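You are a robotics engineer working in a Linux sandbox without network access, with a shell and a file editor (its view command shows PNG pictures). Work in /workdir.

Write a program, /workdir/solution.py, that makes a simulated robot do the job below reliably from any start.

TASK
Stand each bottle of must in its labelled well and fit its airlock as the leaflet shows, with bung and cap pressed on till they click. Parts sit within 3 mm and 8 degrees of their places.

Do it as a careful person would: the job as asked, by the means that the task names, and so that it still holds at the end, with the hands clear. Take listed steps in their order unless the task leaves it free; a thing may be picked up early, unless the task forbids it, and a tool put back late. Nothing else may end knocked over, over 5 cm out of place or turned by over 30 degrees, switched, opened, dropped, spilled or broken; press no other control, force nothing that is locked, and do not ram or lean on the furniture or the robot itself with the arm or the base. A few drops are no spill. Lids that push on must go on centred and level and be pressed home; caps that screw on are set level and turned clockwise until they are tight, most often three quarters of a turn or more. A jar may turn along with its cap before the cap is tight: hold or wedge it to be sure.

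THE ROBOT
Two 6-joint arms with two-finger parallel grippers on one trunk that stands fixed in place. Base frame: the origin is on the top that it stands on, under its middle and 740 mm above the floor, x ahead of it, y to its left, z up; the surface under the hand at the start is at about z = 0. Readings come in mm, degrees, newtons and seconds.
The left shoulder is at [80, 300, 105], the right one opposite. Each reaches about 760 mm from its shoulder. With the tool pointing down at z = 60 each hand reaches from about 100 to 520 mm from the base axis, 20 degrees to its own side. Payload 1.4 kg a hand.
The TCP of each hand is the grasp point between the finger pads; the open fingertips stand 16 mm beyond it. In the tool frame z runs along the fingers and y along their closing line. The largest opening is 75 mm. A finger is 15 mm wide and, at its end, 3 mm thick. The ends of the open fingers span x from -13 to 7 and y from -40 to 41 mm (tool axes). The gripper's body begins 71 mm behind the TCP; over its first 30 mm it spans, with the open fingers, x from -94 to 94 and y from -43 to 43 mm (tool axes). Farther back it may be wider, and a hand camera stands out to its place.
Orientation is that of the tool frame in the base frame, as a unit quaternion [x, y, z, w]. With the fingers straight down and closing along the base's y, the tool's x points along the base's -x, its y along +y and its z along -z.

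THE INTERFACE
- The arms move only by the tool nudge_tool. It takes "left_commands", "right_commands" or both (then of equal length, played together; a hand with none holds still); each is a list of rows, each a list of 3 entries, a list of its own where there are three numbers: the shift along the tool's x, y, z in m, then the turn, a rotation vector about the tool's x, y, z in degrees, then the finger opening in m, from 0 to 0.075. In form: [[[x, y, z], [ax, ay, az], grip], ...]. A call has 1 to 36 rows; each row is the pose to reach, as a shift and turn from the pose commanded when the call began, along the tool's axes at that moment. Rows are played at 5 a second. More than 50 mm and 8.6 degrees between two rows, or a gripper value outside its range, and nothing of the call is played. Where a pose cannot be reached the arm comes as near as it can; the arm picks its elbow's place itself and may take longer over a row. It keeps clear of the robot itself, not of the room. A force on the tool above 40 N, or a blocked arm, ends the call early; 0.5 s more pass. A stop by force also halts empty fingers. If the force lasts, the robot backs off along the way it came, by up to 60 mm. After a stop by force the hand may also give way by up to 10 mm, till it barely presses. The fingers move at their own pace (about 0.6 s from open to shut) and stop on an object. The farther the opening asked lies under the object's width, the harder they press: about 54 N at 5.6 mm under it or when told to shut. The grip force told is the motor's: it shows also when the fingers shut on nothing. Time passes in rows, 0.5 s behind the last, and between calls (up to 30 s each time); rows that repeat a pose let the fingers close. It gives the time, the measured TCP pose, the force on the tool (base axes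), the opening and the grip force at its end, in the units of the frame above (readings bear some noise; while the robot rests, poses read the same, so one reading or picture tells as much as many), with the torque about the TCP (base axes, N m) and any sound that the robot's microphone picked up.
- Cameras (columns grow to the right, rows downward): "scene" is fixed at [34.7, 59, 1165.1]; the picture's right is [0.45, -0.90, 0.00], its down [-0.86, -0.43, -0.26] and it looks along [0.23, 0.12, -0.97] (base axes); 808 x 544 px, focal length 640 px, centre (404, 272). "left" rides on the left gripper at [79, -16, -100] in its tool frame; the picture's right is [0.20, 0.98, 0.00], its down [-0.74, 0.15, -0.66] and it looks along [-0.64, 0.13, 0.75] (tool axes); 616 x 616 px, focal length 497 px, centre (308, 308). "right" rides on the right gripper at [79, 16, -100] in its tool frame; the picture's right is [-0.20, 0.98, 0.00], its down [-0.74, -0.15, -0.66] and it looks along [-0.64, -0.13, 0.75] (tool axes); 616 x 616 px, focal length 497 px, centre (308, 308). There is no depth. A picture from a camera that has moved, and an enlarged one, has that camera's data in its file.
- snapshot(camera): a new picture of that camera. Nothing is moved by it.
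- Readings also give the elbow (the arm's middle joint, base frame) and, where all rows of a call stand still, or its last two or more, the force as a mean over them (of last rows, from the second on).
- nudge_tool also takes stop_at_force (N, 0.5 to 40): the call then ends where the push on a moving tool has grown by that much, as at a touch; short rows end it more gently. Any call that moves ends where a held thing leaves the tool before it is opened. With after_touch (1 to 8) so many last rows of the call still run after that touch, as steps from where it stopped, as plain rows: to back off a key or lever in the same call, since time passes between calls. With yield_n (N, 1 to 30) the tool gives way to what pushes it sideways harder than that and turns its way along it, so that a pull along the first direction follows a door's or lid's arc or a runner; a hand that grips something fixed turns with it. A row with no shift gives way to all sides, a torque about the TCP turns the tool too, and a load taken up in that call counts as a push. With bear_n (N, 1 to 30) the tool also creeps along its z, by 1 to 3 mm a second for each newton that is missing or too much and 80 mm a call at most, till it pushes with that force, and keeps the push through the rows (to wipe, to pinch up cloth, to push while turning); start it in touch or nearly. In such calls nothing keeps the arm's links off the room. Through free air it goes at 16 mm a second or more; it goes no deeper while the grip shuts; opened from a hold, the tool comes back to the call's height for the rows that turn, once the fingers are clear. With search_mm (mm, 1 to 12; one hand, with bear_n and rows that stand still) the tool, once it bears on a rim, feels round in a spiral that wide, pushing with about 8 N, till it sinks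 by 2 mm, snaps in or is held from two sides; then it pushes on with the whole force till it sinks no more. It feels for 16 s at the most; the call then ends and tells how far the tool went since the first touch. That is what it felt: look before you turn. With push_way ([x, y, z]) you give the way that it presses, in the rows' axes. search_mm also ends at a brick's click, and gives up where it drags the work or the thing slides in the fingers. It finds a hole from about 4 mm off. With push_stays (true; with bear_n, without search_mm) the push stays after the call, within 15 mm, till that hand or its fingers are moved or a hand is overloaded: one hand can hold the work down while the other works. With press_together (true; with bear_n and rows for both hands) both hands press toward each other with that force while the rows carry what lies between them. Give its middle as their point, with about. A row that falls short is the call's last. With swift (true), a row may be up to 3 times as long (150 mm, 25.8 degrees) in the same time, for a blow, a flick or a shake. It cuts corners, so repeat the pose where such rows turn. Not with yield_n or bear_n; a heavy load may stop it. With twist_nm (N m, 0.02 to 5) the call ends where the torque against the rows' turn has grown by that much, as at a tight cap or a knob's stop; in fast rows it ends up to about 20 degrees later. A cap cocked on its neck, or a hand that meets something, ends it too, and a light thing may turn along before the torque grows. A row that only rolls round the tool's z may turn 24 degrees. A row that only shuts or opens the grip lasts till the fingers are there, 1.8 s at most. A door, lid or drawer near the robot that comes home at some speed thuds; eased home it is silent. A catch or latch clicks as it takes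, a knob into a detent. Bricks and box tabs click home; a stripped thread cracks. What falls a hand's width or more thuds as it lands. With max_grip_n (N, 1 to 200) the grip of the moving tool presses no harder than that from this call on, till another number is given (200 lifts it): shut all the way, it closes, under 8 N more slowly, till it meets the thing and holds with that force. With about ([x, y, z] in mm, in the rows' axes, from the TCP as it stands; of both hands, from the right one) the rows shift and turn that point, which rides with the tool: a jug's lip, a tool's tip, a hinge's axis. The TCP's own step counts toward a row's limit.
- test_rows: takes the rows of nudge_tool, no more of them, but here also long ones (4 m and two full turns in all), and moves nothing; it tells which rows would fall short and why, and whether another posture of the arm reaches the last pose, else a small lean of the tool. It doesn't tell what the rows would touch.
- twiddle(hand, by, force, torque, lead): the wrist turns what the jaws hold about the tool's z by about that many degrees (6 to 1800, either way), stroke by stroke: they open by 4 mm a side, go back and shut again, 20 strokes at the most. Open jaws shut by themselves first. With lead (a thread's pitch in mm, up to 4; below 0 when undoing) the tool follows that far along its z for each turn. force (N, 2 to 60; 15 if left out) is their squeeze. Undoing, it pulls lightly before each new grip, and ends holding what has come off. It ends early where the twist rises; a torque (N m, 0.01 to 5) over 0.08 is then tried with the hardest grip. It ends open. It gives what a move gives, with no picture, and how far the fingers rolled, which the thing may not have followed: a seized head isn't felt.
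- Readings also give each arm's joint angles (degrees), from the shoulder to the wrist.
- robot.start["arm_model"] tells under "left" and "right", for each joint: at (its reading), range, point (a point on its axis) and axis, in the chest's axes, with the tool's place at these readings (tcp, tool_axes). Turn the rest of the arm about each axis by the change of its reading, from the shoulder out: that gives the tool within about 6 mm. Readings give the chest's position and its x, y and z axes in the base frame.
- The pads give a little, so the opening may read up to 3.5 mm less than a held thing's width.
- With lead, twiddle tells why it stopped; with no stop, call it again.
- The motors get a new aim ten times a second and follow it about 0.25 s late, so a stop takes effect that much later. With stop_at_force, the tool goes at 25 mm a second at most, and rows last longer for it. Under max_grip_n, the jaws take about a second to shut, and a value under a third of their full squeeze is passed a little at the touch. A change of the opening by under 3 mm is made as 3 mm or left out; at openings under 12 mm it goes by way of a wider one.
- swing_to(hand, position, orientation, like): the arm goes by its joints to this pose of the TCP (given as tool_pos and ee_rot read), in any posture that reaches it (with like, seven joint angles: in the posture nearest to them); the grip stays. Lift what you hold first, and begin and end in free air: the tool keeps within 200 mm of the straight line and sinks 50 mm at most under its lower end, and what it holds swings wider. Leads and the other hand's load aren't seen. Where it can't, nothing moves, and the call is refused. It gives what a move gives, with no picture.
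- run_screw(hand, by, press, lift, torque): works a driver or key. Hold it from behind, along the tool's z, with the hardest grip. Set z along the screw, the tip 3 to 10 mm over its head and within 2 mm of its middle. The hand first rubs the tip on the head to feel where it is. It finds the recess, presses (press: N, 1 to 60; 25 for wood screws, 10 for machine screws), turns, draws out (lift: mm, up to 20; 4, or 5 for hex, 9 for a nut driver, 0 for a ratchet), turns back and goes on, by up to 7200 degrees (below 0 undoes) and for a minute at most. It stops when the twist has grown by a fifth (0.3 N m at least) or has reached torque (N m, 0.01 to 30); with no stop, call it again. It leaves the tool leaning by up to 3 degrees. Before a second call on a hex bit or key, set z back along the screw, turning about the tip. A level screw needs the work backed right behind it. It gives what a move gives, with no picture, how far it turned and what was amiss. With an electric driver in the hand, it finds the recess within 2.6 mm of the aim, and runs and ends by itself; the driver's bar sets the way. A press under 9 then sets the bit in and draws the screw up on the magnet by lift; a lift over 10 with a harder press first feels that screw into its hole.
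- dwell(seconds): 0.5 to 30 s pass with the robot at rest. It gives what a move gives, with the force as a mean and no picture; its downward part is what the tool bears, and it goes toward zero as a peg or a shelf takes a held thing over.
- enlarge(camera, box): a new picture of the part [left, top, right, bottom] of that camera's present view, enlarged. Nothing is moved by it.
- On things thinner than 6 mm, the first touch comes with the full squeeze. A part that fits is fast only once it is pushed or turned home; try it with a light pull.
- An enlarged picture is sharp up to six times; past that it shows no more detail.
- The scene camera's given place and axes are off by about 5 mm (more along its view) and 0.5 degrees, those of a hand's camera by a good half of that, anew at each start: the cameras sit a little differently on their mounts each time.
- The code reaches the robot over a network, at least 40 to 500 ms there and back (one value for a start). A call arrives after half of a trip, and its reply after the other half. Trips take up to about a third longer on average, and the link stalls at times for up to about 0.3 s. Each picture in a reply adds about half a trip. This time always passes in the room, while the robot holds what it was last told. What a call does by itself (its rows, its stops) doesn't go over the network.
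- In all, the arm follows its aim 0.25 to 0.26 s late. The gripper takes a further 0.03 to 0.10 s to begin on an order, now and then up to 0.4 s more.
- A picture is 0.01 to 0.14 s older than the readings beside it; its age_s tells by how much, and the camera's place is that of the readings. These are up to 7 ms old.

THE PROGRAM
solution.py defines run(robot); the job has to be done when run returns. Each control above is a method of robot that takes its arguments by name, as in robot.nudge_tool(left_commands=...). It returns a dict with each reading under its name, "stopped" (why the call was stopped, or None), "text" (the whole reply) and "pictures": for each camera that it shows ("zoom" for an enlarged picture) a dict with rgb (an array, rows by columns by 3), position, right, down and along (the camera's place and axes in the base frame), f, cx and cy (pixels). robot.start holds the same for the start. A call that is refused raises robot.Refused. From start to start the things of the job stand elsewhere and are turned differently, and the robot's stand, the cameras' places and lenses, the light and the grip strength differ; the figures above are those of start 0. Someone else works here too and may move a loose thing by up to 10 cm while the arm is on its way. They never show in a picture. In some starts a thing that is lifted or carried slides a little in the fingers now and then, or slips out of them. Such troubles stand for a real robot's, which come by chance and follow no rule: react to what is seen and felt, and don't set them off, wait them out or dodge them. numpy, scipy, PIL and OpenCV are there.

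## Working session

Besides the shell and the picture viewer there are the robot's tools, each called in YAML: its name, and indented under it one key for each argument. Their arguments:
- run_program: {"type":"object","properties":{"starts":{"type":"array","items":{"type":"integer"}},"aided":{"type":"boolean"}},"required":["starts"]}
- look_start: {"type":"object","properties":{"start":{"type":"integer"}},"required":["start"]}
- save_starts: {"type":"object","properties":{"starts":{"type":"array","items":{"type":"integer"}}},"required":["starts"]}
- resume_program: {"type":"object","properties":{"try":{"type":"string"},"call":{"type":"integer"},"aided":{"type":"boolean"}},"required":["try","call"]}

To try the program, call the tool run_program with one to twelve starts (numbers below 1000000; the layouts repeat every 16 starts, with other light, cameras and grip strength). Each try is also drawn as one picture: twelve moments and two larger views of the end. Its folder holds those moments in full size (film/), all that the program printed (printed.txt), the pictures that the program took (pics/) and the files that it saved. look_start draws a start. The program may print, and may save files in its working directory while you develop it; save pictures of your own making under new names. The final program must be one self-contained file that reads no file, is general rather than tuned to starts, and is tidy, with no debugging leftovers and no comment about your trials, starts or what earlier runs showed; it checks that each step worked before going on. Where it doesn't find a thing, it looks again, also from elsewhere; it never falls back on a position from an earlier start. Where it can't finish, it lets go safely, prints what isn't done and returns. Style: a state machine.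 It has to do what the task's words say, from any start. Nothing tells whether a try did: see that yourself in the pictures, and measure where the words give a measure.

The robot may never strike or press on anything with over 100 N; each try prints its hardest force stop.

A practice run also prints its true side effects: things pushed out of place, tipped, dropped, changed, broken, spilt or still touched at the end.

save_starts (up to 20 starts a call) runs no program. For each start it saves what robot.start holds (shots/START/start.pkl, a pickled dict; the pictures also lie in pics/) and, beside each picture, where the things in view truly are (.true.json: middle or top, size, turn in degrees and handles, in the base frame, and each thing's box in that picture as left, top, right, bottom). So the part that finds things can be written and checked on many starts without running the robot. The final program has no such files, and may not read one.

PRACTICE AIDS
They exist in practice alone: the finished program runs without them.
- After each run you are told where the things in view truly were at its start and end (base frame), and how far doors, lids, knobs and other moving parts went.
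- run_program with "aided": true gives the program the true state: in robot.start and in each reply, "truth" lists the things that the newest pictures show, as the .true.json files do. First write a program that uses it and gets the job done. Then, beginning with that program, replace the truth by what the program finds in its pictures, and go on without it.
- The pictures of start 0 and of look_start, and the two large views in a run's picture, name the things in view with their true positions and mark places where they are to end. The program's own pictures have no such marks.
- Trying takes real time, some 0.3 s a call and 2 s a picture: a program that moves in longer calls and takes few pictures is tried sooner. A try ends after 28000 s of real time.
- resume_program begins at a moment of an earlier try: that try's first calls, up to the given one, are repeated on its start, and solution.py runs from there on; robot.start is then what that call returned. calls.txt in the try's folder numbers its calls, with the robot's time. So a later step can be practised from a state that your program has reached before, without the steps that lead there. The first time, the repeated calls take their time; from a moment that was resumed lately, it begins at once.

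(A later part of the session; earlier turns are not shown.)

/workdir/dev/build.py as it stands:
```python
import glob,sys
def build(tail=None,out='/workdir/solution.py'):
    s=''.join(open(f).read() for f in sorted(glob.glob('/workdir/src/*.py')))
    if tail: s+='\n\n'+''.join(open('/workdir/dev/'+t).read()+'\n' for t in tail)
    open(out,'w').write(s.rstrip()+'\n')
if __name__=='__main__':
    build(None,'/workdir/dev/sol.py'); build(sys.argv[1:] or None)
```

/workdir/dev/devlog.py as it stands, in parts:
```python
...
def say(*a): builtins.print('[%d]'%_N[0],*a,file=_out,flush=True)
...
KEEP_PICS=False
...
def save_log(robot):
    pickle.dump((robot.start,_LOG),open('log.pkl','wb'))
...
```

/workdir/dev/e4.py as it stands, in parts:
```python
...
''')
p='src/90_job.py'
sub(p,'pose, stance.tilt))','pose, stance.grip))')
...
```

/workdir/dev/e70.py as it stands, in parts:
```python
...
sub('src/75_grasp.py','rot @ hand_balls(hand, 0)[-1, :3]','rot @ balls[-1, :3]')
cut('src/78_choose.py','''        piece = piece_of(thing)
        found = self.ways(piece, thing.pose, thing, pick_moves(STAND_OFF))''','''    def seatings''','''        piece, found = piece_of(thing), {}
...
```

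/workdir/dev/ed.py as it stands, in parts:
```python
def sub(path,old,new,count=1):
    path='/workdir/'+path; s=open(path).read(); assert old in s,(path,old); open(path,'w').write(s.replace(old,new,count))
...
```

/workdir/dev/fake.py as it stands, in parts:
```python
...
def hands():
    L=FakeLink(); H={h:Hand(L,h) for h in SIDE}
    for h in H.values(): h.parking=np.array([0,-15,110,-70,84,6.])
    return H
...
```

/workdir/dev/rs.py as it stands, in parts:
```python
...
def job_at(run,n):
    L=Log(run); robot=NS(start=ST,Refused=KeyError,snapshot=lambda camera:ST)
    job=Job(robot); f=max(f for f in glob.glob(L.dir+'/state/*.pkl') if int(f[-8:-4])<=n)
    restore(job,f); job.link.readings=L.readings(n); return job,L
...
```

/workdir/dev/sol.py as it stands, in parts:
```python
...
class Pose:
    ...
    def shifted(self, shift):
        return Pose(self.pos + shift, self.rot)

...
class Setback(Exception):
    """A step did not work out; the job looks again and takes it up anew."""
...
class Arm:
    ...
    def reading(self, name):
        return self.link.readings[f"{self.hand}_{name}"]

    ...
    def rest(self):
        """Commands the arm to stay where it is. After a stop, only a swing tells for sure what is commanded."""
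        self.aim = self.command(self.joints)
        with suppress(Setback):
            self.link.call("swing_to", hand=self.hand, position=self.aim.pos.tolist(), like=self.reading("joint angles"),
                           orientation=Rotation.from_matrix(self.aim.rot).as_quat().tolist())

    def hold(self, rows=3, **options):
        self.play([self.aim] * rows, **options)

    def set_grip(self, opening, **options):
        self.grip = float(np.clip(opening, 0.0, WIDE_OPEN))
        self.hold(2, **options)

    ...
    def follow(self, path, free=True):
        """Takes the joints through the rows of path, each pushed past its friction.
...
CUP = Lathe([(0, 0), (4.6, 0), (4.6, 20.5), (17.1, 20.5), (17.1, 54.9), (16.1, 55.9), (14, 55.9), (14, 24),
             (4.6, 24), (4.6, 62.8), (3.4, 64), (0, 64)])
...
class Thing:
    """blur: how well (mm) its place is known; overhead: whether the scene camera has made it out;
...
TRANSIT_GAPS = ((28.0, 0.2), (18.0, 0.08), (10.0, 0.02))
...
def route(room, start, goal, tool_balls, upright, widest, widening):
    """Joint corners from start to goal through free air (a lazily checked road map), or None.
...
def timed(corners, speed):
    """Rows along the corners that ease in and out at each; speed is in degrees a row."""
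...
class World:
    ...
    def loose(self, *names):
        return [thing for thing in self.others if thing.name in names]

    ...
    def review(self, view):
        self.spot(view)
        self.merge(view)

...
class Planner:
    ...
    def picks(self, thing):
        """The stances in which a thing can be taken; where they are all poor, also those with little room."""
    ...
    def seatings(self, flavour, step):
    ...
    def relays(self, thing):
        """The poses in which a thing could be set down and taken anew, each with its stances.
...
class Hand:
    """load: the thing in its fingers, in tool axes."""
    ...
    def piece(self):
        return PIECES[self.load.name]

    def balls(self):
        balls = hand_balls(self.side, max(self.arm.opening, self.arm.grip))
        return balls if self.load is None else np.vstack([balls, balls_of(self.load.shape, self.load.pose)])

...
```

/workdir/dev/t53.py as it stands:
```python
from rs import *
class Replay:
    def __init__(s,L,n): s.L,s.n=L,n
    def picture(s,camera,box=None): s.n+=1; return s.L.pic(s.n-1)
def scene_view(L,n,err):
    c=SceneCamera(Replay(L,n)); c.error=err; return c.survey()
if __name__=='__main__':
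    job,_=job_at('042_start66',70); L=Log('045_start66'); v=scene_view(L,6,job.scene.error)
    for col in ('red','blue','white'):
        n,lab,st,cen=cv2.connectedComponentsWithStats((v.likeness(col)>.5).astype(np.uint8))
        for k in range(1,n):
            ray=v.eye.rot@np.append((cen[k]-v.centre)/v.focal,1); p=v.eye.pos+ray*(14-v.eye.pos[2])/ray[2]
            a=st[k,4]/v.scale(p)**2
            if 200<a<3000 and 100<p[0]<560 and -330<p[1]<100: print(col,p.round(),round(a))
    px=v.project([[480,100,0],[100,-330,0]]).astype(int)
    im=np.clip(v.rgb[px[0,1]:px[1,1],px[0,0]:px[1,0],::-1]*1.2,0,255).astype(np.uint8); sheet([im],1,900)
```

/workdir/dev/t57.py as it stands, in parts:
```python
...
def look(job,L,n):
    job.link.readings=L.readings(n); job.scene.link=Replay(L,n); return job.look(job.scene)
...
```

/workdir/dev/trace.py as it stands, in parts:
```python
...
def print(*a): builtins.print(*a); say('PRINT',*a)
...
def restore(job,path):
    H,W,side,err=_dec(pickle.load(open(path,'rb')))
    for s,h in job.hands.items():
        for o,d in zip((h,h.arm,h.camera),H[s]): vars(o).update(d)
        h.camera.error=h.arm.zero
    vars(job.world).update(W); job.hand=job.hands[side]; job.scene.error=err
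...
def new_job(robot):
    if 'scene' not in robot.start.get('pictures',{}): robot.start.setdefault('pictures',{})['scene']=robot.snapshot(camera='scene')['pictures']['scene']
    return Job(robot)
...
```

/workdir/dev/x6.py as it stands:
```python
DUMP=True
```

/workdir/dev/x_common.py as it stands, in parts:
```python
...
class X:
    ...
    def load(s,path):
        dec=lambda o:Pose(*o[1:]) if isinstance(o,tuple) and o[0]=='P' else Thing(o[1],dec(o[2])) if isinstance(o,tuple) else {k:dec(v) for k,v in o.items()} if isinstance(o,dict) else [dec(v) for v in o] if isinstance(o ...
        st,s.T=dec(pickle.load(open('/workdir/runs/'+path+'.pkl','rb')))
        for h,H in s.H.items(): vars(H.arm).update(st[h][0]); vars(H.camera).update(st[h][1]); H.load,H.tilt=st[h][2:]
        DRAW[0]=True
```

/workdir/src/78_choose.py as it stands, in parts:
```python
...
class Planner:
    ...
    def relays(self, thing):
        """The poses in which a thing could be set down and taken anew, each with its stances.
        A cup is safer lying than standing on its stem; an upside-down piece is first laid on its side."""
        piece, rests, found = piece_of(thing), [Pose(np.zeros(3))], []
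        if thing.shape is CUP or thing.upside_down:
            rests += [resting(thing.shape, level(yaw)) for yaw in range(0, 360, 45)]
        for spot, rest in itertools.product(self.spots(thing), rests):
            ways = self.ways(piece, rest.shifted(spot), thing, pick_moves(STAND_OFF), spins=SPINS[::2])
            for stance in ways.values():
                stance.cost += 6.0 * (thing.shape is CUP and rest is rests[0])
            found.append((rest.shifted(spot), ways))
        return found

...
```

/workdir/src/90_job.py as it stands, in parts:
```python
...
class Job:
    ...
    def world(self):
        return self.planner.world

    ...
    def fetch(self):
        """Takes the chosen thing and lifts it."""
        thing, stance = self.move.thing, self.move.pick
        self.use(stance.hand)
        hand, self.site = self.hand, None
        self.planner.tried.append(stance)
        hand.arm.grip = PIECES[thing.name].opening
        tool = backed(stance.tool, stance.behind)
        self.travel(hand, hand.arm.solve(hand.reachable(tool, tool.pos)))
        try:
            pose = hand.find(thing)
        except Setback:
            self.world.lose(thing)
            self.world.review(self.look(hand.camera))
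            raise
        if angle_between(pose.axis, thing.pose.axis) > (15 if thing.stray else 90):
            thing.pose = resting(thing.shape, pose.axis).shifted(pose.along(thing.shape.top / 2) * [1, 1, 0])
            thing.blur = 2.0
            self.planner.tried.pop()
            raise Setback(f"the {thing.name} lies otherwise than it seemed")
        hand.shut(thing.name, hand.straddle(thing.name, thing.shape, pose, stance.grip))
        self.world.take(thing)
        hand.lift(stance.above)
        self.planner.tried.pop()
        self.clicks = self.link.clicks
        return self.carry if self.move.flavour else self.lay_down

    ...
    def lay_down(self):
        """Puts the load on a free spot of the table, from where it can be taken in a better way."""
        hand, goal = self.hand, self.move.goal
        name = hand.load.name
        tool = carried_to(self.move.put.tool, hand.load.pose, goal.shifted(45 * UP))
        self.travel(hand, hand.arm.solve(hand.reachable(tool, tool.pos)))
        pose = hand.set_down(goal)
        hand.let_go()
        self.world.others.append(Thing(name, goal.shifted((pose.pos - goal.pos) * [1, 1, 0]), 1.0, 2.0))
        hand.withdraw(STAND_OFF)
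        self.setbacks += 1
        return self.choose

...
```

```bash
cd /workdir; sleep 20; cat /tmp/a.txt; cat > dev/t59.py <<'EOF'
from t57 import *
job,L=job_at('042_start66',614); W=job.world; W.fallen.add('bell')
v=look(job,L,615); W.review(v); P=job.planner
t=W.loose('bell')[0]; picks=P.picks(t); print({k:round(s.cost,1) for k,s in picks.items()})
se=P.seatings('grape',3); print({k:round(s.cost,1) for k,s in se.items()})
R=P.relays(t)
for pose,ways in R: print(pose.pos,{k:round(s.cost,1) for k,s in ways.items() if k[1]>60})
EOF
export OMP_NUM_THREADS=1; python3 dev/t59.py | sed 's/np.int64//g; s/np.float64//g' | cut -c1-400
```

```text
15 bung 0.86 [451. -64.  15.] lean 73 yaw 83 1.3s
21 bung 0.79 [450. -62.  16.] lean 72 yaw 84 1.1s
27 bung 0.88 [453. -64.  17.] lean 73 yaw 84 1.5s
32 bung 0.69 [326. -61.  17.] lean 179 yaw -74 1.3s
38 bung 0.91 [326. -58.  16.] lean 180 yaw -2 1.3s
45 bung 0.64 [326. -62.  17.] lean 179 yaw -85 1.3s
50 cap 0.88 [289. -34.  14.] lean 179 yaw -112 1.7s
56 cap 0.94 [289. -32.  15.] lean 180 yaw -8 1.7s
62 cap 0.87 [288. -35.  14.] lean 179 yaw -108 1.6s
67 cap 0.96 [224. -76.  15.] lean 1 yaw 83 1.9s
74 cap 0.95 [225. -73.  15.] lean 0 yaw -177 2.0s
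82 cap 0.94 [223. -75.  14.] lean 1 yaw 65 2.1s
87 bell 0.83 [420. -61.  12.] lean 89 yaw -33 1.0s
94 bell 0.93 [419. -58.  11.] lean 89 yaw -32 1.0s
100 bell 0.81 [421. -60.  12.] lean 89 yaw -33 1.0s
105 bell 0.91 [ 384. -207.   14.] lean 90 yaw 110 0.9s
111 bell 0.79 [ 381. -206.   10.] lean 89 yaw 110 1.0s
117 bell 0.92 [ 383. -207.   14.] lean 90 yaw 110 0.9s
{('left', (84)): (27.3), ('left', (98)): (27.2), ('left', (91)): (27.3), ('right', (98)): (30.6)}
{('left', (49)): (2.7), ('left', (42)): (0.9), ('left', (63)): (7.3), ('left', (35)): (0.1), ('left', (21)): (24.0), ('left', (28)): (2.2), ('left', (70)): (8.3), ('left', (77)): (14.1), ('left', (56)): (5.0), ('right', (42)): (4.8), ('right', (77)): (7.4), ('right', (70)): (6.6), ('right', (56)): (4.0), ('right', (63)): (6.0), ('right', (84)): (7.8), ('right', (49)): (2.0), ('right', (91)): (7.9)
[150.    31.13   0.  ] {}
[130.   -48.87   0.  ] {}
[ 350.   -108.87    0.  ] {}
[ 290.   -168.87    0.  ] {}
[450.    71.13   0.  ] {}
[150.   111.13   0.  ] {}
[410.    -8.87   0.  ] {}
[ 370.   -188.87    0.  ] {}
[ 190.   -108.87    0.  ] {}
[450.   151.13   0.  ] {}
```

```bash
cd /workdir/dev; cat > e71.py <<'EOF'
from ed import *
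sub('src/78_choose.py','''        A cup is safer lying than standing on its stem; an upside-down piece is first laid on its side."""''','''        A cup is safer lying than standing on its stem; the other pieces are safer upright."""''')
sub('src/78_choose.py','if thing.shape is CUP or thing.upside_down:','if thing.shape is CUP or thing.lying:')
sub('src/78_choose.py','6.0 * (thing.shape is CUP and rest is rests[0])','6.0 * ((thing.shape is CUP) == (rest is rests[0]))')
sub('src/90_job.py','(15 if thing.stray else 90)','(25 if thing.stray else 90)')
sub('src/90_job.py','''        self.world.others.append(Thing(name, goal.shifted((pose.pos - goal.pos) * [1, 1, 0]), 1.0, 2.0))
''','''        laid = Thing(name, goal.shifted((pose.pos - goal.pos) * [1, 1, 0]), 1.0, 2.0)
        self.world.others.append(replace(laid, stray=laid.lying and laid.shape is not CUP))
''')
EOF
python3 e71.py; cd /workdir; python3 dev/build.py devlog.py trace.py x6.py; export OMP_NUM_THREADS=1; python3 dev/t57.py | sed 's/np.int64//g; s/np.float64//g' | cut -c1-300 | head -4; awk -F'[][]' '$2>=590 && $2<=640' runs/042_start66/dev.txt | grep -E 'STATE|PRINT|MOVE' | head -20; ls runs/042_start66/state | tr '\n' ' '
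```

```text
[0, 0, 0] [('rack', (0.88)), ('cap', (0.77)), ('cap', (0.77)), ('cap', (0.63)), ('bell', (0.81))] 0.8400609493255615
   holder(285,134,19)0.97 rack(514,-132,4)0.88 cup~90/-119(136,-181,17)0.46 bell*~42/7(587,59,18)0.81 cap(220,-350,12)0.95 cap(229,-59,12)0.95 cap(398,-388,12)0.95 []
{('left', (84)): (27.3), ('left', (98)): (27.2), ('left', (91)): (27.3), ('right', (98)): (30.6)}
('left', (98), (63.327980025095385), None)
[594]   MOVE bell [392. 194.  17.] left tilt 35 cost 2.1+0.1 -> grape [286. 134. 178.]
[594] STATE fetch t=1032
[609] STATE carry t=1059
[611] PRINT Setback in carry: the left arm was stopped: stopped in row 14 (left hand): the held thing left the tool; the commanded pose is now the measured one
[611] STATE back_off t=1064
[614] STATE choose t=1072
[619] STATE search t=1072
0070.pkl 0120.pkl 0180.pkl 0228.pkl 0275.pkl 0319.pkl 0368.pkl 0418.pkl 0458.pkl 0499.pkl 0552.pkl 0589.pkl 0614.pkl 0677.pkl 0762.pkl 0837.pkl 0916.pkl 0994.pkl 1065.pkl 
```

```bash
cd /workdir; cat > dev/x9.py <<'EOF'
def run(robot):
    job=new_job(robot); JOB[0]=job
    try:
        restore(job,'/workdir/runs/042_start66/state/0614.pkl'); job.prepare=job.choose; job.world.fallen.add('bell')
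        for h in job.hands.values(): h.arm.rest()
        job.run()
    except Exception:
        import traceback; say(traceback.format_exc()); raise
    finally: save_log(robot)
EOF
python3 dev/build.py devlog.py trace.py x9.py
```

```text
(no output)
```

resume_program:
  try: "042_start66"
  call: 614

```text
start 66: the program ran to its end; ended at 1250 s after 160 calls; force stops 0; side effects: none; picture: runs/047_start66/film.png
truly, at the start (base frame, mm): bottle holder middle [282.0, 137.0, 19.0], turned -85.0 degrees; plum must bottle middle [409.0, 84.0, 71.0], turned -105.0 degrees; airlock cup middle [501.0, -98.0, 40.0], turned -100.0 degrees; airlock bell middle [388.0, 196.0, 17.0], turned -169.0 degrees; grape must bottle middle [505.0, 281.0, 71.0], turned 120.0 degrees; airlock cup middle [425.0, -279.0, 32.0], turned -21.0 degrees; airlock bell middle [199.0, -212.0, 17.0], turned -9.0 degrees; quince must bottle middle [280.0, 513.0, 71.0], turned -130.0 degrees; airlock cup middle [128.0, -182.0, 32.0], turned -85.0 degrees; airlock bell middle [370.0, -92.0, 17.0], turned 77.0 degrees; rubber bung middle [110.0, 136.0, 14.0], turned 142.0 degrees; airlock cap middle [226.0, -56.0, 12.0], turned -53.0 degrees; airlock cap middle [394.0, -383.0, 12.0], turned 117.0 degrees; rubber bung middle [408.0, 284.0, 14.0], turned -107.0 degrees; airlock cap middle [216.0, -345.0, 12.0], turned -65.0 degrees; airlock holder middle [510.0, -128.0, 15.0], turned -79.0 degrees
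truly, at the end (base frame, mm): bottle holder middle [282.0, 137.0, 19.0], turned -85.0 degrees; plum must bottle middle [396.0, 238.0, 30.0], turned 134.0 degrees; airlock cup middle [501.0, -98.0, 40.0], turned -100.0 degrees; airlock bell middle [150.0, 32.0, 17.0], turned 116.0 degrees; grape must bottle middle [509.0, 284.0, 71.0], turned 123.0 degrees; airlock cup middle [440.0, 162.0, 17.0], turned -53.0 degrees; airlock bell middle [199.0, -212.0, 17.0], turned -9.0 degrees; quince must bottle middle [280.0, 513.0, 71.0], turned -130.0 degrees; airlock cup middle [128.0, -182.0, 32.0], turned -85.0 degrees; airlock bell middle [370.0, -92.0, 17.0], turned 77.0 degrees; rubber bung middle [30.0, 145.0, 14.0], turned 142.0 degrees; airlock cap middle [226.0, -56.0, 12.0], turned -53.0 degrees; rubber bung middle [303.0, 363.0, 14.0], turned 87.0 degrees; airlock cap middle [394.0, -383.0, 12.0], turned 117.0 degrees; rubber bung middle [393.0, 308.0, 15.0], turned -88.0 degrees; airlock cap middle [216.0, -345.0, 12.0], turned -65.0 degrees
Setback in carry: the cup below is not to be seen where it should be
Setback in carry: the cup below is not to be seen where it should be
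Setback in carry: the cup below is not to be seen where it should be
Setback in carry: the cup below is not to be seen where it should be
Setback in carry: the cup below is not to be seen where it should be
Setback in carry: the cup below is not to be seen where it should be
Setback in carry: the cup below is not to be seen where it should be
Setback in carry: the cup below is not to be seen where it should be
Not done: the plum must lacks: cap; the grape must lacks: bell, cap; the quince must lacks: cap
```

```bash
cd /workdir; cat > dev/x10.py <<'EOF'
DUMP=False; KEEP_PICS=True
_rnd=[None]; _todo={}
_tr=Hand.travel
def _travel(self,room,goal):
    n=self.load and self.load.name
    if _rnd[0] is None:
        _rnd[0]=np.random.default_rng(int(abs(self.arm.reading('tool_pos')[0])*1000)%9973)
        for k in ('bung','cup','bell','cap'): _todo[k]=int(_rnd[0].integers(0,3))
    if n in _todo and abs(goal-self.arm.joints).max()>10:
        _todo[n]-=1
        if _todo[n]<0:
            del _todo[n]
            for widest,widening in TRANSIT_GAPS:
                c=route(room,self.arm.joints,goal,self.balls(),None,widest,widening)
                if c is not None: break
            rows=timed(c,6.0); k=max(2,int(len(rows)*_rnd[0].uniform(0.1,0.8)))
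            self.arm.follow(rows[:k]); g=self.arm.grip; self.arm.set_grip(self.piece.width+8); self.arm.hold(3); self.arm.set_grip(g); self.arm.hold(3)
            say('DROPPED',n,self.arm.pose.pos.round()); raise Setback('practice drop of the '+n)
    return _tr(self,room,goal)
Hand.travel=_travel
EOF
python3 dev/build.py devlog.py trace.py x10.py
```

```text
(no output)
```

run_program:
  starts: [75,76,78,81,82,83]

```text
start 75: the program ran to its end; ended at 2048 s after 1254 calls; force stops 0; side effects: none; picture: runs/048_start75/film.png
truly, at the start (base frame, mm): bottle holder middle [315.0, 1.0, 19.0], turned -96.0 degrees; plum must bottle middle [485.0, 150.0, 71.0], turned 115.0 degrees; airlock cup middle [142.0, -74.0, 32.0], turned 134.0 degrees; airlock bell middle [365.0, -454.0, 17.0], turned -88.0 degrees; grape must bottle middle [573.0, 339.0, 71.0], turned -170.0 degrees; airlock cup middle [417.0, 62.0, 32.0], turned 98.0 degrees; airlock bell middle [184.0, -224.0, 17.0], turned 95.0 degrees; quince must bottle middle [447.0, -87.0, 71.0], turned 89.0 degrees; airlock cup middle [514.0, -207.0, 32.0], turned 178.0 degrees; airlock bell middle [386.0, -180.0, 17.0], turned 58.0 degrees; rubber bung middle [116.0, 146.0, 14.0], turned -118.0 degrees; rubber bung middle [478.0, 272.0, 14.0], turned -142.0 degrees; airlock cap middle [282.0, -359.0, 12.0], turned 50.0 degrees; rubber bung middle [319.0, 217.0, 14.0], turned -47.0 degrees; airlock cap middle [268.0, -471.0, 12.0], turned 61.0 degrees; airlock holder middle [440.0, -320.0, 15.0], turned -90.0 degrees
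truly, at the end (base frame, mm): bottle holder middle [315.0, 1.0, 19.0], turned -96.0 degrees; plum must bottle middle [323.0, 96.0, 81.0], turned 97.0 degrees; airlock cup middle [316.0, -2.0, 176.0], turned 91.0 degrees; grape must bottle middle [316.0, -2.0, 81.0], turned 132.0 degrees; airlock bell middle [325.0, 95.0, 195.0], turned 125.0 degrees; quince must bottle middle [305.0, -94.0, 81.0], turned 99.0 degrees; airlock cup middle [324.0, 96.0, 176.0], turned 91.0 degrees; airlock cap middle [305.0, -95.0, 204.0], turned 91.0 degrees; airlock cap middle [316.0, -2.0, 204.0], turned 142.0 degrees; airlock cap middle [560.0, -298.0, 12.0], turned 117.0 degrees
Setback in carry: practice drop of the bung
Setback in carry: practice drop of the cup
Setback in fetch: the cup is not to be seen where it should be
Setback in carry: practice drop of the bell
Setback in fetch: the bell lies otherwise than it seemed
Setback in carry: practice drop of the cap
Setback in fetch: the cap lies otherwise than it seemed
Not done: the plum must lacks: cap

start 76: the program ran to its end; ended at 1087 s after 518 calls; force stops 0; side effects: none; picture: runs/048_start76/film.png
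truly, at the start (base frame, mm): bottle holder middle [294.0, -24.0, 19.0], turned -86.0 degrees; plum must bottle middle [503.0, -3.0, 71.0], turned -56.0 degrees; airlock cup middle [152.0, -146.0, 32.0], turned -50.0 degrees; airlock bell middle [208.0, -76.0, 17.0], turned 70.0 degrees; grape must bottle middle [356.0, 378.0, 71.0], turned -38.0 degrees; airlock cup middle [401.0, -127.0, 32.0], turned 142.0 degrees; airlock bell middle [86.0, -133.0, 17.0], turned 155.0 degrees; quince must bottle middle [504.0, 122.0, 71.0], turned -76.0 degrees; airlock cup middle [367.0, -494.0, 32.0], turned 54.0 degrees; airlock bell middle [504.0, -91.0, 17.0], turned -157.0 degrees; rubber bung middle [399.0, 192.0, 14.0], turned -83.0 degrees; airlock cap middle [275.0, -342.0, 12.0], turned -100.0 degrees; rubber bung middle [473.0, 375.0, 14.0], turned 66.0 degrees; airlock cap middle [371.0, -253.0, 12.0], turned -117.0 degrees; rubber bung middle [267.0, 270.0, 14.0], turned 118.0 degrees; airlock cap middle [300.0, -253.0, 12.0], turned 105.0 degrees
truly, at the end (base frame, mm): bottle holder middle [294.0, -24.0, 19.0], turned -86.0 degrees; plum must bottle middle [287.0, 71.0, 81.0], turned -67.0 degrees; airlock cup middle [152.0, -146.0, 32.0], turned -50.0 degrees; airlock bell middle [208.0, -76.0, 17.0], turned 70.0 degrees; grape must bottle middle [294.0, -25.0, 81.0], turned -108.0 degrees; airlock cup middle [401.0, -127.0, 32.0], turned 142.0 degrees; airlock bell middle [86.0, -133.0, 17.0], turned 155.0 degrees; quince must bottle middle [301.0, -118.0, 81.0], turned -89.0 degrees; airlock cup middle [367.0, -494.0, 32.0], turned 54.0 degrees; airlock bell middle [504.0, -91.0, 17.0], turned -157.0 degrees; rubber bung middle [454.0, -19.0, 14.0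], turned -171.0 degrees; airlock cap middle [275.0, -342.0, 12.0], turned -100.0 degrees; rubber bung middle [294.0, -25.0, 150.0], turned 0.0 degrees; airlock cap middle [371.0, -253.0, 12.0], turned -117.0 degrees; rubber bung middle [301.0, -118.0, 150.0], turned 40.0 degrees; airlock cap middle [300.0, -253.0, 12.0], turned 105.0 degrees
Setback in carry: practice drop of the bung
Not done: the plum must lacks: bung, cup, bell, cap; the grape must lacks: cup, bell, cap; the quince must lacks: cup, bell, cap

start 78: the program ran to its end; ended at 1075 s after 442 calls; force stops 0; side effects: none; picture: runs/048_start78/film.png
truly, at the start (base frame, mm): bottle holder middle [310.0, -200.0, 19.0], turned -90.0 degrees; plum must bottle middle [154.0, -209.0, 71.0], turned 58.0 degrees; airlock cup middle [580.0, -492.0, 32.0], turned -35.0 degrees; grape must bottle middle [133.0, 93.0, 71.0], turned 130.0 degrees; airlock cup middle [467.0, -184.0, 32.0], turned -5.0 degrees; airlock bell middle [352.0, -523.0, 17.0], turned -125.0 degrees; quince must bottle middle [436.0, -1.0, 71.0], turned -64.0 degrees; airlock cup middle [472.0, -662.0, 32.0], turned 128.0 degrees; airlock bell middle [433.0, -315.0, 17.0], turned 56.0 degrees; rubber bung middle [122.0, 1.0, 14.0], turned 84.0 degrees; airlock cap middle [404.0, -95.0, 12.0], turned -175.0 degrees; rubber bung middle [580.0, 106.0, 14.0], turned -27.0 degrees; airlock cap middle [291.0, -509.0, 12.0], turned 54.0 degrees; rubber bung middle [206.0, -25.0, 14.0], turned -85.0 degrees; airlock cap middle [333.0, -420.0, 12.0], turned 64.0 degrees; airlock holder middle [440.0, -520.0, 15.0], turned -90.0 degrees
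truly, at the end (base frame, mm): 
Setback in carry: practice drop of the bung
Setback in press: the right arm was stopped: out of reach
Setback in press: the right arm was stopped: out of reach
Setback in press: the right arm was stopped: out of reach
Setback in press: the right arm was stopped: out of reach
Not done: the plum must lacks: bung, cup, bell, cap; the grape must lacks: cup, bell, cap; the quince must lacks: cup, bell, cap; the bung of the quince must is not quite home

start 81: the program ran to its end; ended at 3453 s after 1611 calls; force stops 0; side effects: airlock cap on the floor; picture: runs/048_start81/film.png
truly, at the start (base frame, mm): bottle holder middle [299.0, 87.0, 19.0], turned -93.0 degrees; plum must bottle middle [414.0, 305.0, 71.0], turned 143.0 degrees; airlock cup middle [505.0, -76.0, 32.0], turned -90.0 degrees; airlock bell middle [419.0, 96.0, 17.0], turned -128.0 degrees; grape must bottle middle [282.0, 395.0, 71.0], turned 95.0 degrees; airlock cup middle [115.0, -55.0, 32.0], turned -158.0 degrees; airlock bell middle [192.0, -140.0, 17.0], turned 176.0 degrees; quince must bottle middle [496.0, -1.0, 71.0], turned -112.0 degrees; airlock cup middle [344.0, -215.0, 32.0], turned -52.0 degrees; airlock bell middle [535.0, -265.0, 17.0], turned 41.0 degrees; rubber bung middle [619.0, 239.0, 14.0], turned 113.0 degrees; airlock cap middle [358.0, -460.0, 12.0], turned 32.0 degrees; rubber bung middle [187.0, 185.0, 14.0], turned -158.0 degrees; airlock cap middle [406.0, -106.0, 12.0], turned 30.0 degrees; rubber bung middle [216.0, 269.0, 14.0], turned 71.0 degrees; airlock cap middle [290.0, -308.0, 12.0], turned -162.0 degrees
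truly, at the end (base frame, mm): bottle holder middle [299.0, 87.0, 19.0], turned -93.0 degrees; plum must bottle middle [303.0, 181.0, 81.0], turned 117.0 degrees; airlock cup middle [300.0, 86.0, 176.0], turned -102.0 degrees; grape must bottle middle [300.0, 86.0, 81.0], turned 28.0 degrees; airlock cup middle [303.0, 182.0, 176.0], turned -73.0 degrees; quince must bottle middle [293.0, -8.0, 81.0], turned -128.0 degrees; airlock cup middle [293.0, -8.0, 176.0], turned 36.0 degrees; airlock bell middle [294.0, -8.0, 195.0], turned 179.0 degrees; rubber bung middle [293.0, -8.0, 150.0], turned 25.0 degrees; rubber bung middle [303.0, 181.0, 150.0], turned -171.0 degrees; airlock cap middle [303.0, 182.0, 204.0], turned 99.0 degrees; airlock cap middle [300.0, 86.0, 204.0], turned -69.0 degrees
Setback in carry: practice drop of the bung
Setback in carry: practice drop of the cup
Setback in fetch: the cup is not to be seen where it should be
Setback in carry: practice drop of the bell
Setback in carry: practice drop of the cap
Not done: the quince must lacks: cap

start 82: the program ran to its end; ended at 1736 s after 1020 calls; force stops 0; side effects: none; picture: runs/048_start82/film.png
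truly, at the start (base frame, mm): bottle holder middle [282.0, 137.0, 19.0], turned -85.0 degrees; plum must bottle middle [409.0, 84.0, 71.0], turned -105.0 degrees; airlock cup middle [501.0, -98.0, 40.0], turned -100.0 degrees; airlock bell middle [388.0, 196.0, 17.0], turned -169.0 degrees; grape must bottle middle [505.0, 281.0, 71.0], turned 120.0 degrees; airlock cup middle [425.0, -279.0, 32.0], turned -21.0 degrees; airlock bell middle [199.0, -212.0, 17.0], turned -9.0 degrees; quince must bottle middle [280.0, 513.0, 71.0], turned -130.0 degrees; airlock cup middle [128.0, -182.0, 32.0], turned -85.0 degrees; airlock bell middle [370.0, -92.0, 17.0], turned 77.0 degrees; rubber bung middle [110.0, 136.0, 14.0], turned 142.0 degrees; airlock cap middle [226.0, -56.0, 12.0], turned -53.0 degrees; rubber bung middle [303.0, 363.0, 14.0], turned 87.0 degrees; airlock cap middle [394.0, -383.0, 12.0], turned 117.0 degrees; rubber bung middle [408.0, 284.0, 14.0], turned -107.0 degrees; airlock cap middle [216.0, -345.0, 12.0], turned -65.0 degrees
truly, at the end (base frame, mm): bottle holder middle [282.0, 137.0, 19.0], turned -85.0 degrees; plum must bottle middle [274.0, 233.0, 81.0], turned -90.0 degrees; airlock cup middle [273.0, 233.0, 176.0], turned 57.0 degrees; airlock bell middle [275.0, 232.0, 195.0], turned -102.0 degrees; grape must bottle middle [280.0, 137.0, 81.0], turned 88.0 degrees; airlock cup middle [293.0, 41.0, 176.0], turned 27.0 degrees; airlock bell middle [365.0, 111.0, 9.0], turned -147.0 degrees; quince must bottle middle [292.0, 41.0, 81.0], turned 144.0 degrees; airlock cup middle [280.0, 137.0, 176.0], turned 129.0 degrees; airlock bell middle [294.0, 43.0, 195.0], turned 154.0 degrees; rubber bung middle [292.0, 41.0, 150.0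], turned 103.0 degrees; airlock cap middle [219.0, -54.0, 12.0], turned -49.0 degrees; rubber bung middle [274.0, 233.0, 150.0], turned 87.0 degrees; airlock cap middle [394.0, -383.0, 12.0], turned 117.0 degrees; rubber bung middle [280.0, 137.0, 150.0], turned -131.0 degrees; airlock cap middle [216.0, -345.0, 12.0], turned -65.0 degrees
Setback in carry: practice drop of the bung
Setback in carry: practice drop of the cup
Setback in fetch: the left hand does not get where it is sent
Setback in fetch: the left hand does not get where it is sent
Setback in fetch: the left hand does not get where it is sent
Setback in insert: the bung below is not to be seen where it should be
Setback in carry: the bung below is not to be seen where it should be
Setback in carry: practice drop of the bell
Setback in fetch: the bell is not to be seen where it should be
Setback in back_off: the right arm cannot reach along that line
Setback in back_off: the right arm cannot reach along that line
Setback in back_off: the right arm cannot reach along that line
Setback in back_off: the right arm cannot reach along that line
Setback in back_off: the right arm cannot reach along that line
Setback in back_off: the right arm cannot reach along that line
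Setback in back_off: the right arm cannot reach along that line
Setback in back_off: the right arm cannot reach along that line
Setback in back_off: the right arm cannot reach along that line
Setback in back_off: the right arm cannot reach along that line
Setback in back_off: the right arm cannot reach along that line
Setback in back_off: the right arm cannot reach along that line
Setback in back_off: the right arm cannot reach along that line
Setback in back_off: the right arm cannot reach along that line
Setback in back_off: the right arm cannot reach along that line
Setback in back_off: the right arm cannot reach along that line
Setback in back_off: the right arm cannot reach along that line
Setback in back_off: the right arm cannot reach along that line
Setback in back_off: the right arm cannot reach along that line
Setback in back_off: the right arm cannot reach along that line
Setback in give_up: the right arm cannot reach along that line
Not done: the plum must lacks: cap; the grape must lacks: bell, cap; the quince must lacks: cap

start 83: the program ran to its end; ended at 1945 s after 1086 calls; force stops 0; side effects: none; picture: runs/048_start83/film.png
truly, at the start (base frame, mm): bottle holder middle [210.0, -116.0, 19.0], turned -176.0 degrees; plum must bottle middle [419.0, 28.0, 71.0], turned 172.0 degrees; airlock cup middle [307.0, -572.0, 32.0], turned -57.0 degrees; airlock bell middle [294.0, -285.0, 17.0], turned -17.0 degrees; grape must bottle middle [108.0, 68.0, 71.0], turned -48.0 degrees; airlock cup middle [397.0, -226.0, 32.0], turned 5.0 degrees; airlock bell middle [489.0, -302.0, 17.0], turned 69.0 degrees; quince must bottle middle [439.0, -107.0, 71.0], turned 8.0 degrees; airlock cup middle [135.0, -582.0, 32.0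], turned 118.0 degrees; rubber bung middle [163.0, -264.0, 14.0], turned -72.0 degrees; airlock cap middle [336.0, -225.0, 12.0], turned -70.0 degrees; rubber bung middle [518.0, 245.0, 14.0], turned -54.0 degrees; airlock cap middle [323.0, -714.0, 12.0], turned 101.0 degrees; rubber bung middle [445.0, 163.0, 14.0], turned 65.0 degrees; airlock cap middle [311.0, -352.0, 12.0], turned 93.0 degrees; airlock holder middle [440.0, -520.0, 15.0], turned -90.0 degrees
truly, at the end (base frame, mm): bottle holder middle [211.0, -116.0, 19.0], turned -176.0 degrees; plum must bottle middle [306.0, -109.0, 81.0], turned 148.0 degrees; grape must bottle middle [211.0, -116.0, 81.0], turned -103.0 degrees; airlock cup middle [306.0, -109.0, 176.0], turned 40.0 degrees; airlock bell middle [304.0, -111.0, 195.0], turned 78.0 degrees; quince must bottle middle [115.0, -123.0, 81.0], turned 50.0 degrees; airlock cap middle [211.0, -116.0, 204.0], turned -21.0 degrees; airlock cap middle [547.0, -266.0, 23.0], turned 18.0 degrees; airlock cap middle [114.0, -123.0, 204.0], turned -159.0 degrees
Setback in carry: practice drop of the bung
Setback in fetch: the bung is not to be seen where it should be
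Setback in fetch: the bung is not to be seen where it should be
Setback in fetch: the bung lies otherwise than it seemed
Setback in carry: practice drop of the cup
Setback in carry: practice drop of the bell
Setback in carry: practice drop of the cap
Setback in fetch: the cap lies otherwise than it seemed
Not done: the plum must lacks: cap
```

```bash
cd /workdir; for s in 76 78; do echo == $s; n=$(grep -n DROPPED runs/048_start$s/dev.txt | head -1 | cut -d: -f1); tail -n +$n runs/048_start$s/dev.txt | grep -E 'DROPPED|PRINT|MOVE|FOUND|map |INSPECT|STATE (search|finish)' | cut -c1-220 | head -40; done
```

```text
== 76
[384] DROPPED bung [384.  23. 254.]
[384] PRINT Setback in carry: practice drop of the bung
[392]   map + bung~(456,-17)0.84 - bung(401,193) missing []
[392]   MOVE bung [474. 377.  14.] left tilt 35 cost 0.0+0.1 -> grape [296. -24. 136.]
[394]   FOUND bung [-0.5 -0.2 -1.1] lean [ 0.1 -0.4] blur 3.4
[434]   INSPECT bung [-0.61  0.54  0.49]  ang 0.5 True
[439]   map +  - bung(474,377) missing []
[439]   MOVE bung [268. 272.  14.] left tilt 35 cost 0.8+0.2 -> quince [ 304. -119.  136.]
[441]   FOUND bung [ 0.  -0.4 -0.6] lean [ 0.1 -0.3] blur 3.2
[478]   INSPECT bung [-0.5   0.66  0.49]  ang 0.5 True
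[483]   map +  - bung(267,271) missing []
[483]   MOVE None
[483] STATE search t=997
[487]   map +  - cup(546,88) missing []
[493]   map +  -  missing []
[493]   MOVE None
[493] STATE search t=1020
[497]   map +  -  missing []
[503]   map +  -  missing []
[503]   MOVE None
[503] STATE search t=1042
[507]   map +  -  missing []
[513]   map +  -  missing []
[513]   MOVE None
[513] STATE search t=1065
[517]   map +  -  missing []
[518] STATE finish t=1087
[518] PRINT Not done: the plum must lacks: bung, cup, bell, cap; the grape must lacks: cup, bell, cap; the quince must lacks: cup, bell, cap
== 78
[301] DROPPED bung [148.   1. 116.]
[301] PRINT Setback in carry: practice drop of the bung
[309]   map + bung~(130,61)0.81 - bung(122,0) missing []
[309]   MOVE bung [583. 106.  14.] right tilt 49 cost 5.2+2.0 -> quince [ 312. -298.  136.]
[311]   FOUND bung [-3.5  2.1  2.9] lean [-0.  -0.8] blur 3.6
[342] PRINT Setback in press: the right arm was stopped: out of reach
[346]   INSPECT bung [-0.89 -0.03  1.82]  ang 0.4 True
[360] PRINT Setback in press: the right arm was stopped: out of reach
[364]   INSPECT bung [-1.37 -0.33  1.92]  ang 0.4 True
[377] PRINT Setback in press: the right arm was stopped: out of reach
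[381]   INSPECT bung [-0.49  0.09  1.58]  ang 0.4 True
[398] PRINT Setback in press: the right arm was stopped: out of reach
[402]   INSPECT bung [-0.67 -0.03  1.69]  ang 0.4 True
[407]   map +  - bung(583,105) missing []
[407]   MOVE None
[407] STATE search t=968
[411]   map +  -  missing []
[417]   map +  -  missing []
[417]   MOVE None
[417] STATE search t=997
[421]   map +  -  missing []
[427]   map +  -  missing []
[427]   MOVE None
[427] STATE search t=1022
[431]   map +  -  missing []
[437]   map +  -  missing []
[437]   MOVE None
[437] STATE search t=1049
[441]   map +  -  missing []
[442] STATE finish t=1074
[442] PRINT Not done: the plum must lacks: bung, cup, bell, cap; the grape must lacks: cup, bell, cap; the quince must lacks: cup, bell, cap; the bung of the quince must is not quite home
```

```bash
cd /workdir; awk -F'[][]' '$2>=326 && $2<=346' runs/048_start78/dev.txt | cut -c1-200 | head -50; cat dev/devlog.py | head -40; cat dev/off.py | head -60
```

```text
[327]     trim [ 0.7 -0.2 -0.6]
[328]     fit ~BUNG s0.97 v0.81 at [ 312.9 -297.3  173.4] lean [0.1 0.1] moved 0.3 0.0
[328]     fit BOTTLE s0.91 v0.28 at [ 312.1 -296.1  116.9] lean [ 0.2 -0.4] moved 1.0 0.1
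[328]   measure [ 0.61 -1.01 23.06] opening 30.9
[331]     trim [ 0.1 -0.1  1. ]
[332]     fit ~BUNG s0.98 v0.81 at [ 312.4 -296.5  170.4] lean [ 0.  -0.1] moved 0.1 0.0
[332]     fit BOTTLE s0.85 v0.28 at [ 312.  -296.3  117.1] lean [ 0.1 -0.4] moved 0.3 0.1
[332]   measure [ 0.34  0.08 19.85] opening 30.9
[333]     trim [ 0.3 -0.1  0.1]
[334]     fit ~BUNG s0.97 v0.81 at [ 312.4 -296.7  157.6] lean [ 0.3 -0.3] moved 0.0 0.0
[334]     fit BOTTLE s0.76 v0.33 at [ 312.3 -296.5  116.9] lean [ 0.6 -0.4] moved 0.4 0.5
[334]   measure [-0.17  0.11  7.19] opening 30.9
[336]   push 8.0 [-0.9, 0.4, 6.4] 30.9
[337]     fit ~BUNG s0.98 v0.82 at [ 310.9 -297.6  147.3] lean [ 1.2 -0.2] moved 0.0 0.0
[337]     fit BOTTLE s0.78 v0.27 at [ 310.9 -297.6  112.2] lean [ 1.4 -0.1] moved 5.1 0.9
[337]   measure [-0.83  0.07  1.57] opening 30.9
[337] STATE press t=827
[339]   stroke 15.0 [-1.2, -0.1, 7.5] 30.9
[340]   stroke 18.0 [0.1, 0.9, 7.0] 30.9
[341]    text: None ["right hand out of reach, approached as far as the arm can: row 6 (row 6: the arm would meet the robot's body; short by 12.0 mm and 3.0 degrees)"]
[342] PRINT Setback in press: the right arm was stopped: out of reach
[342] STATE release t=842
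[345] STATE verify t=848
[346]     fit ~BUNG s0.97 v1.00 at [ 312.6 -297.1  151.5] lean [ 0.3 -0.2] moved 5.9 1.2
[346]     fit BOTTLE s0.81 v0.25 at [ 313.2 -296.8  116.2] lean [ 0.6 -0.4] moved 4.6 0.8
[346]   INSPECT bung [-0.89 -0.03  1.82]  ang 0.4 True
# ---- development logging ----
import sys, pickle, builtins, time as _time
sys.path.insert(0,'/workdir/dev')
np.set_printoptions(precision=2,suppress=True,linewidth=170)
_LOG=[]; _out=open('dev.txt','w'); _N=[0]
def say(*a): builtins.print('[%d]'%_N[0],*a,file=_out,flush=True)
_call=Link.call
def _logged(self,control,**k):
    _N[0]+=1
    try: r=_call(self,control,**k)
    except Exception as e: say('EXC',control,repr(e)); raise
    d=dict(r)
    if 'pictures' in d: d['pictures']={c:{**p,'rgb':cv2.imencode('.png',p['rgb'])[1] if KEEP_PICS else None} for c,p in d['pictures'].items()}
    _LOG.append((_N[0],control,k,d))
    if 'left_tool_pos' in r:
        extra=[l for l in r['text'].split('\n') if not l.startswith(('left_','right_','chest','time_s','stops so far','left joints','right joints','head pan'))]
        if extra or r['stopped']: say('   text:',r['stopped'],extra)
    return r
KEEP_PICS=False
Link.call=_logged
def save_log(robot):
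    pickle.dump((robot.start,_LOG),open('log.pkl','wb'))
def truth(link,name=None):
    for n,c,k,r in _LOG[::-1]:
        if 'truth' in r: return [t for t in r['truth'] if name is None or name in t['name']]
    return [t for t in link.robot.start.get('truth',[]) if name is None or name in t['name']]
import sys; sys.path.insert(0,'/workdir/dev')
from sol import *
import pickle,json,glob
np.set_printoptions(precision=2,suppress=True,linewidth=170)
def rd(r,h): return Pose(np.array(r[h+'_tool_pos']),Rotation.from_quat(r[h+'_ee_rot']).as_matrix())
class Log:
    def __init__(s,run):
        s.start,L=pickle.load(open(glob.glob('/workdir/runs/%s*'%run)[0]+'/log.pkl','rb')); s.L={n:(c,k,r) for n,c,k,r in L}
        s.dir=glob.glob('/workdir/runs/%s*'%run)[0]; files=[f for f in sorted(glob.glob(s.dir+'/pics/*.png'),key=lambda f:int(f.split('/')[-1].split('_')[0])) if '/000_' not in f]
        s.files=dict(zip([n for n,c,k,r in L if c in('snapshot','enlarge')],files))
    def pic(s,n):
        p=dict(list(s.L[n][2]['pictures'].values())[0]); p['rgb']=cv2.imdecode(p['rgb'],1) if p['rgb'] is not None else cv2.imread(s.files[n])[...,::-1].copy(); return p
    def readings(s,n):
        while n>0:
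            if n in s.L and 'left_tool_pos' in s.L[n][2]: return s.L[n][2]
            n-=1
        return s.start
    def view(s,n,mount_shift=(0,0,0),tint=None):
        h=s.L[n][1]['camera']; p=s.pic(n)
        if h=='scene': v=View(p); v.tint=tint; return v
        r=s.readings(n); tool=rd(r,h); eye=camera_pose(p)
        v=View(p,eye.shifted(tool.rot@np.array(mount_shift,float))); v.tool=tool; v.tint=None if tint is None else np.array(tint)
        v.doubt=np.array([10,10,8,3,3,8]); v.hide([tool.apply(c) for c in Fingers(r[h+'_opening']).hulls()],.7); return v
def draw(v,items,gain=1.2,flip=True):
    im=np.clip(v.rgb[...,::-1]*gain,0,255).astype(np.uint8)
    for shape,pose in items:
        px=traced(v,shape,pose,max(6/v.scale(pose.pos),.3))[1]
        for p in px[v.shows(px)]: cv2.circle(im,tuple(np.round(p*8).astype(int).tolist()),8,(0,255,0),-1,cv2.LINE_AA,3)
    return im[::-1,::-1].copy() if flip else im
def sheet(ims,cols,size,path='/workdir/v/a.png'):
    ims=[cv2.resize(i,(size,size*i.shape[0]//i.shape[1]),interpolation=cv2.INTER_AREA) for i in ims]
    H=max(i.shape[0] for i in ims); ims=[cv2.copyMakeBorder(i,0,H-i.shape[0],0,0,0) for i in ims]
    ims+=[ims[0]*0]*(-len(ims)%cols); cv2.imwrite(path,np.vstack([np.hstack(ims[i:i+cols]) for i in range(0,len(ims),cols)]))
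```

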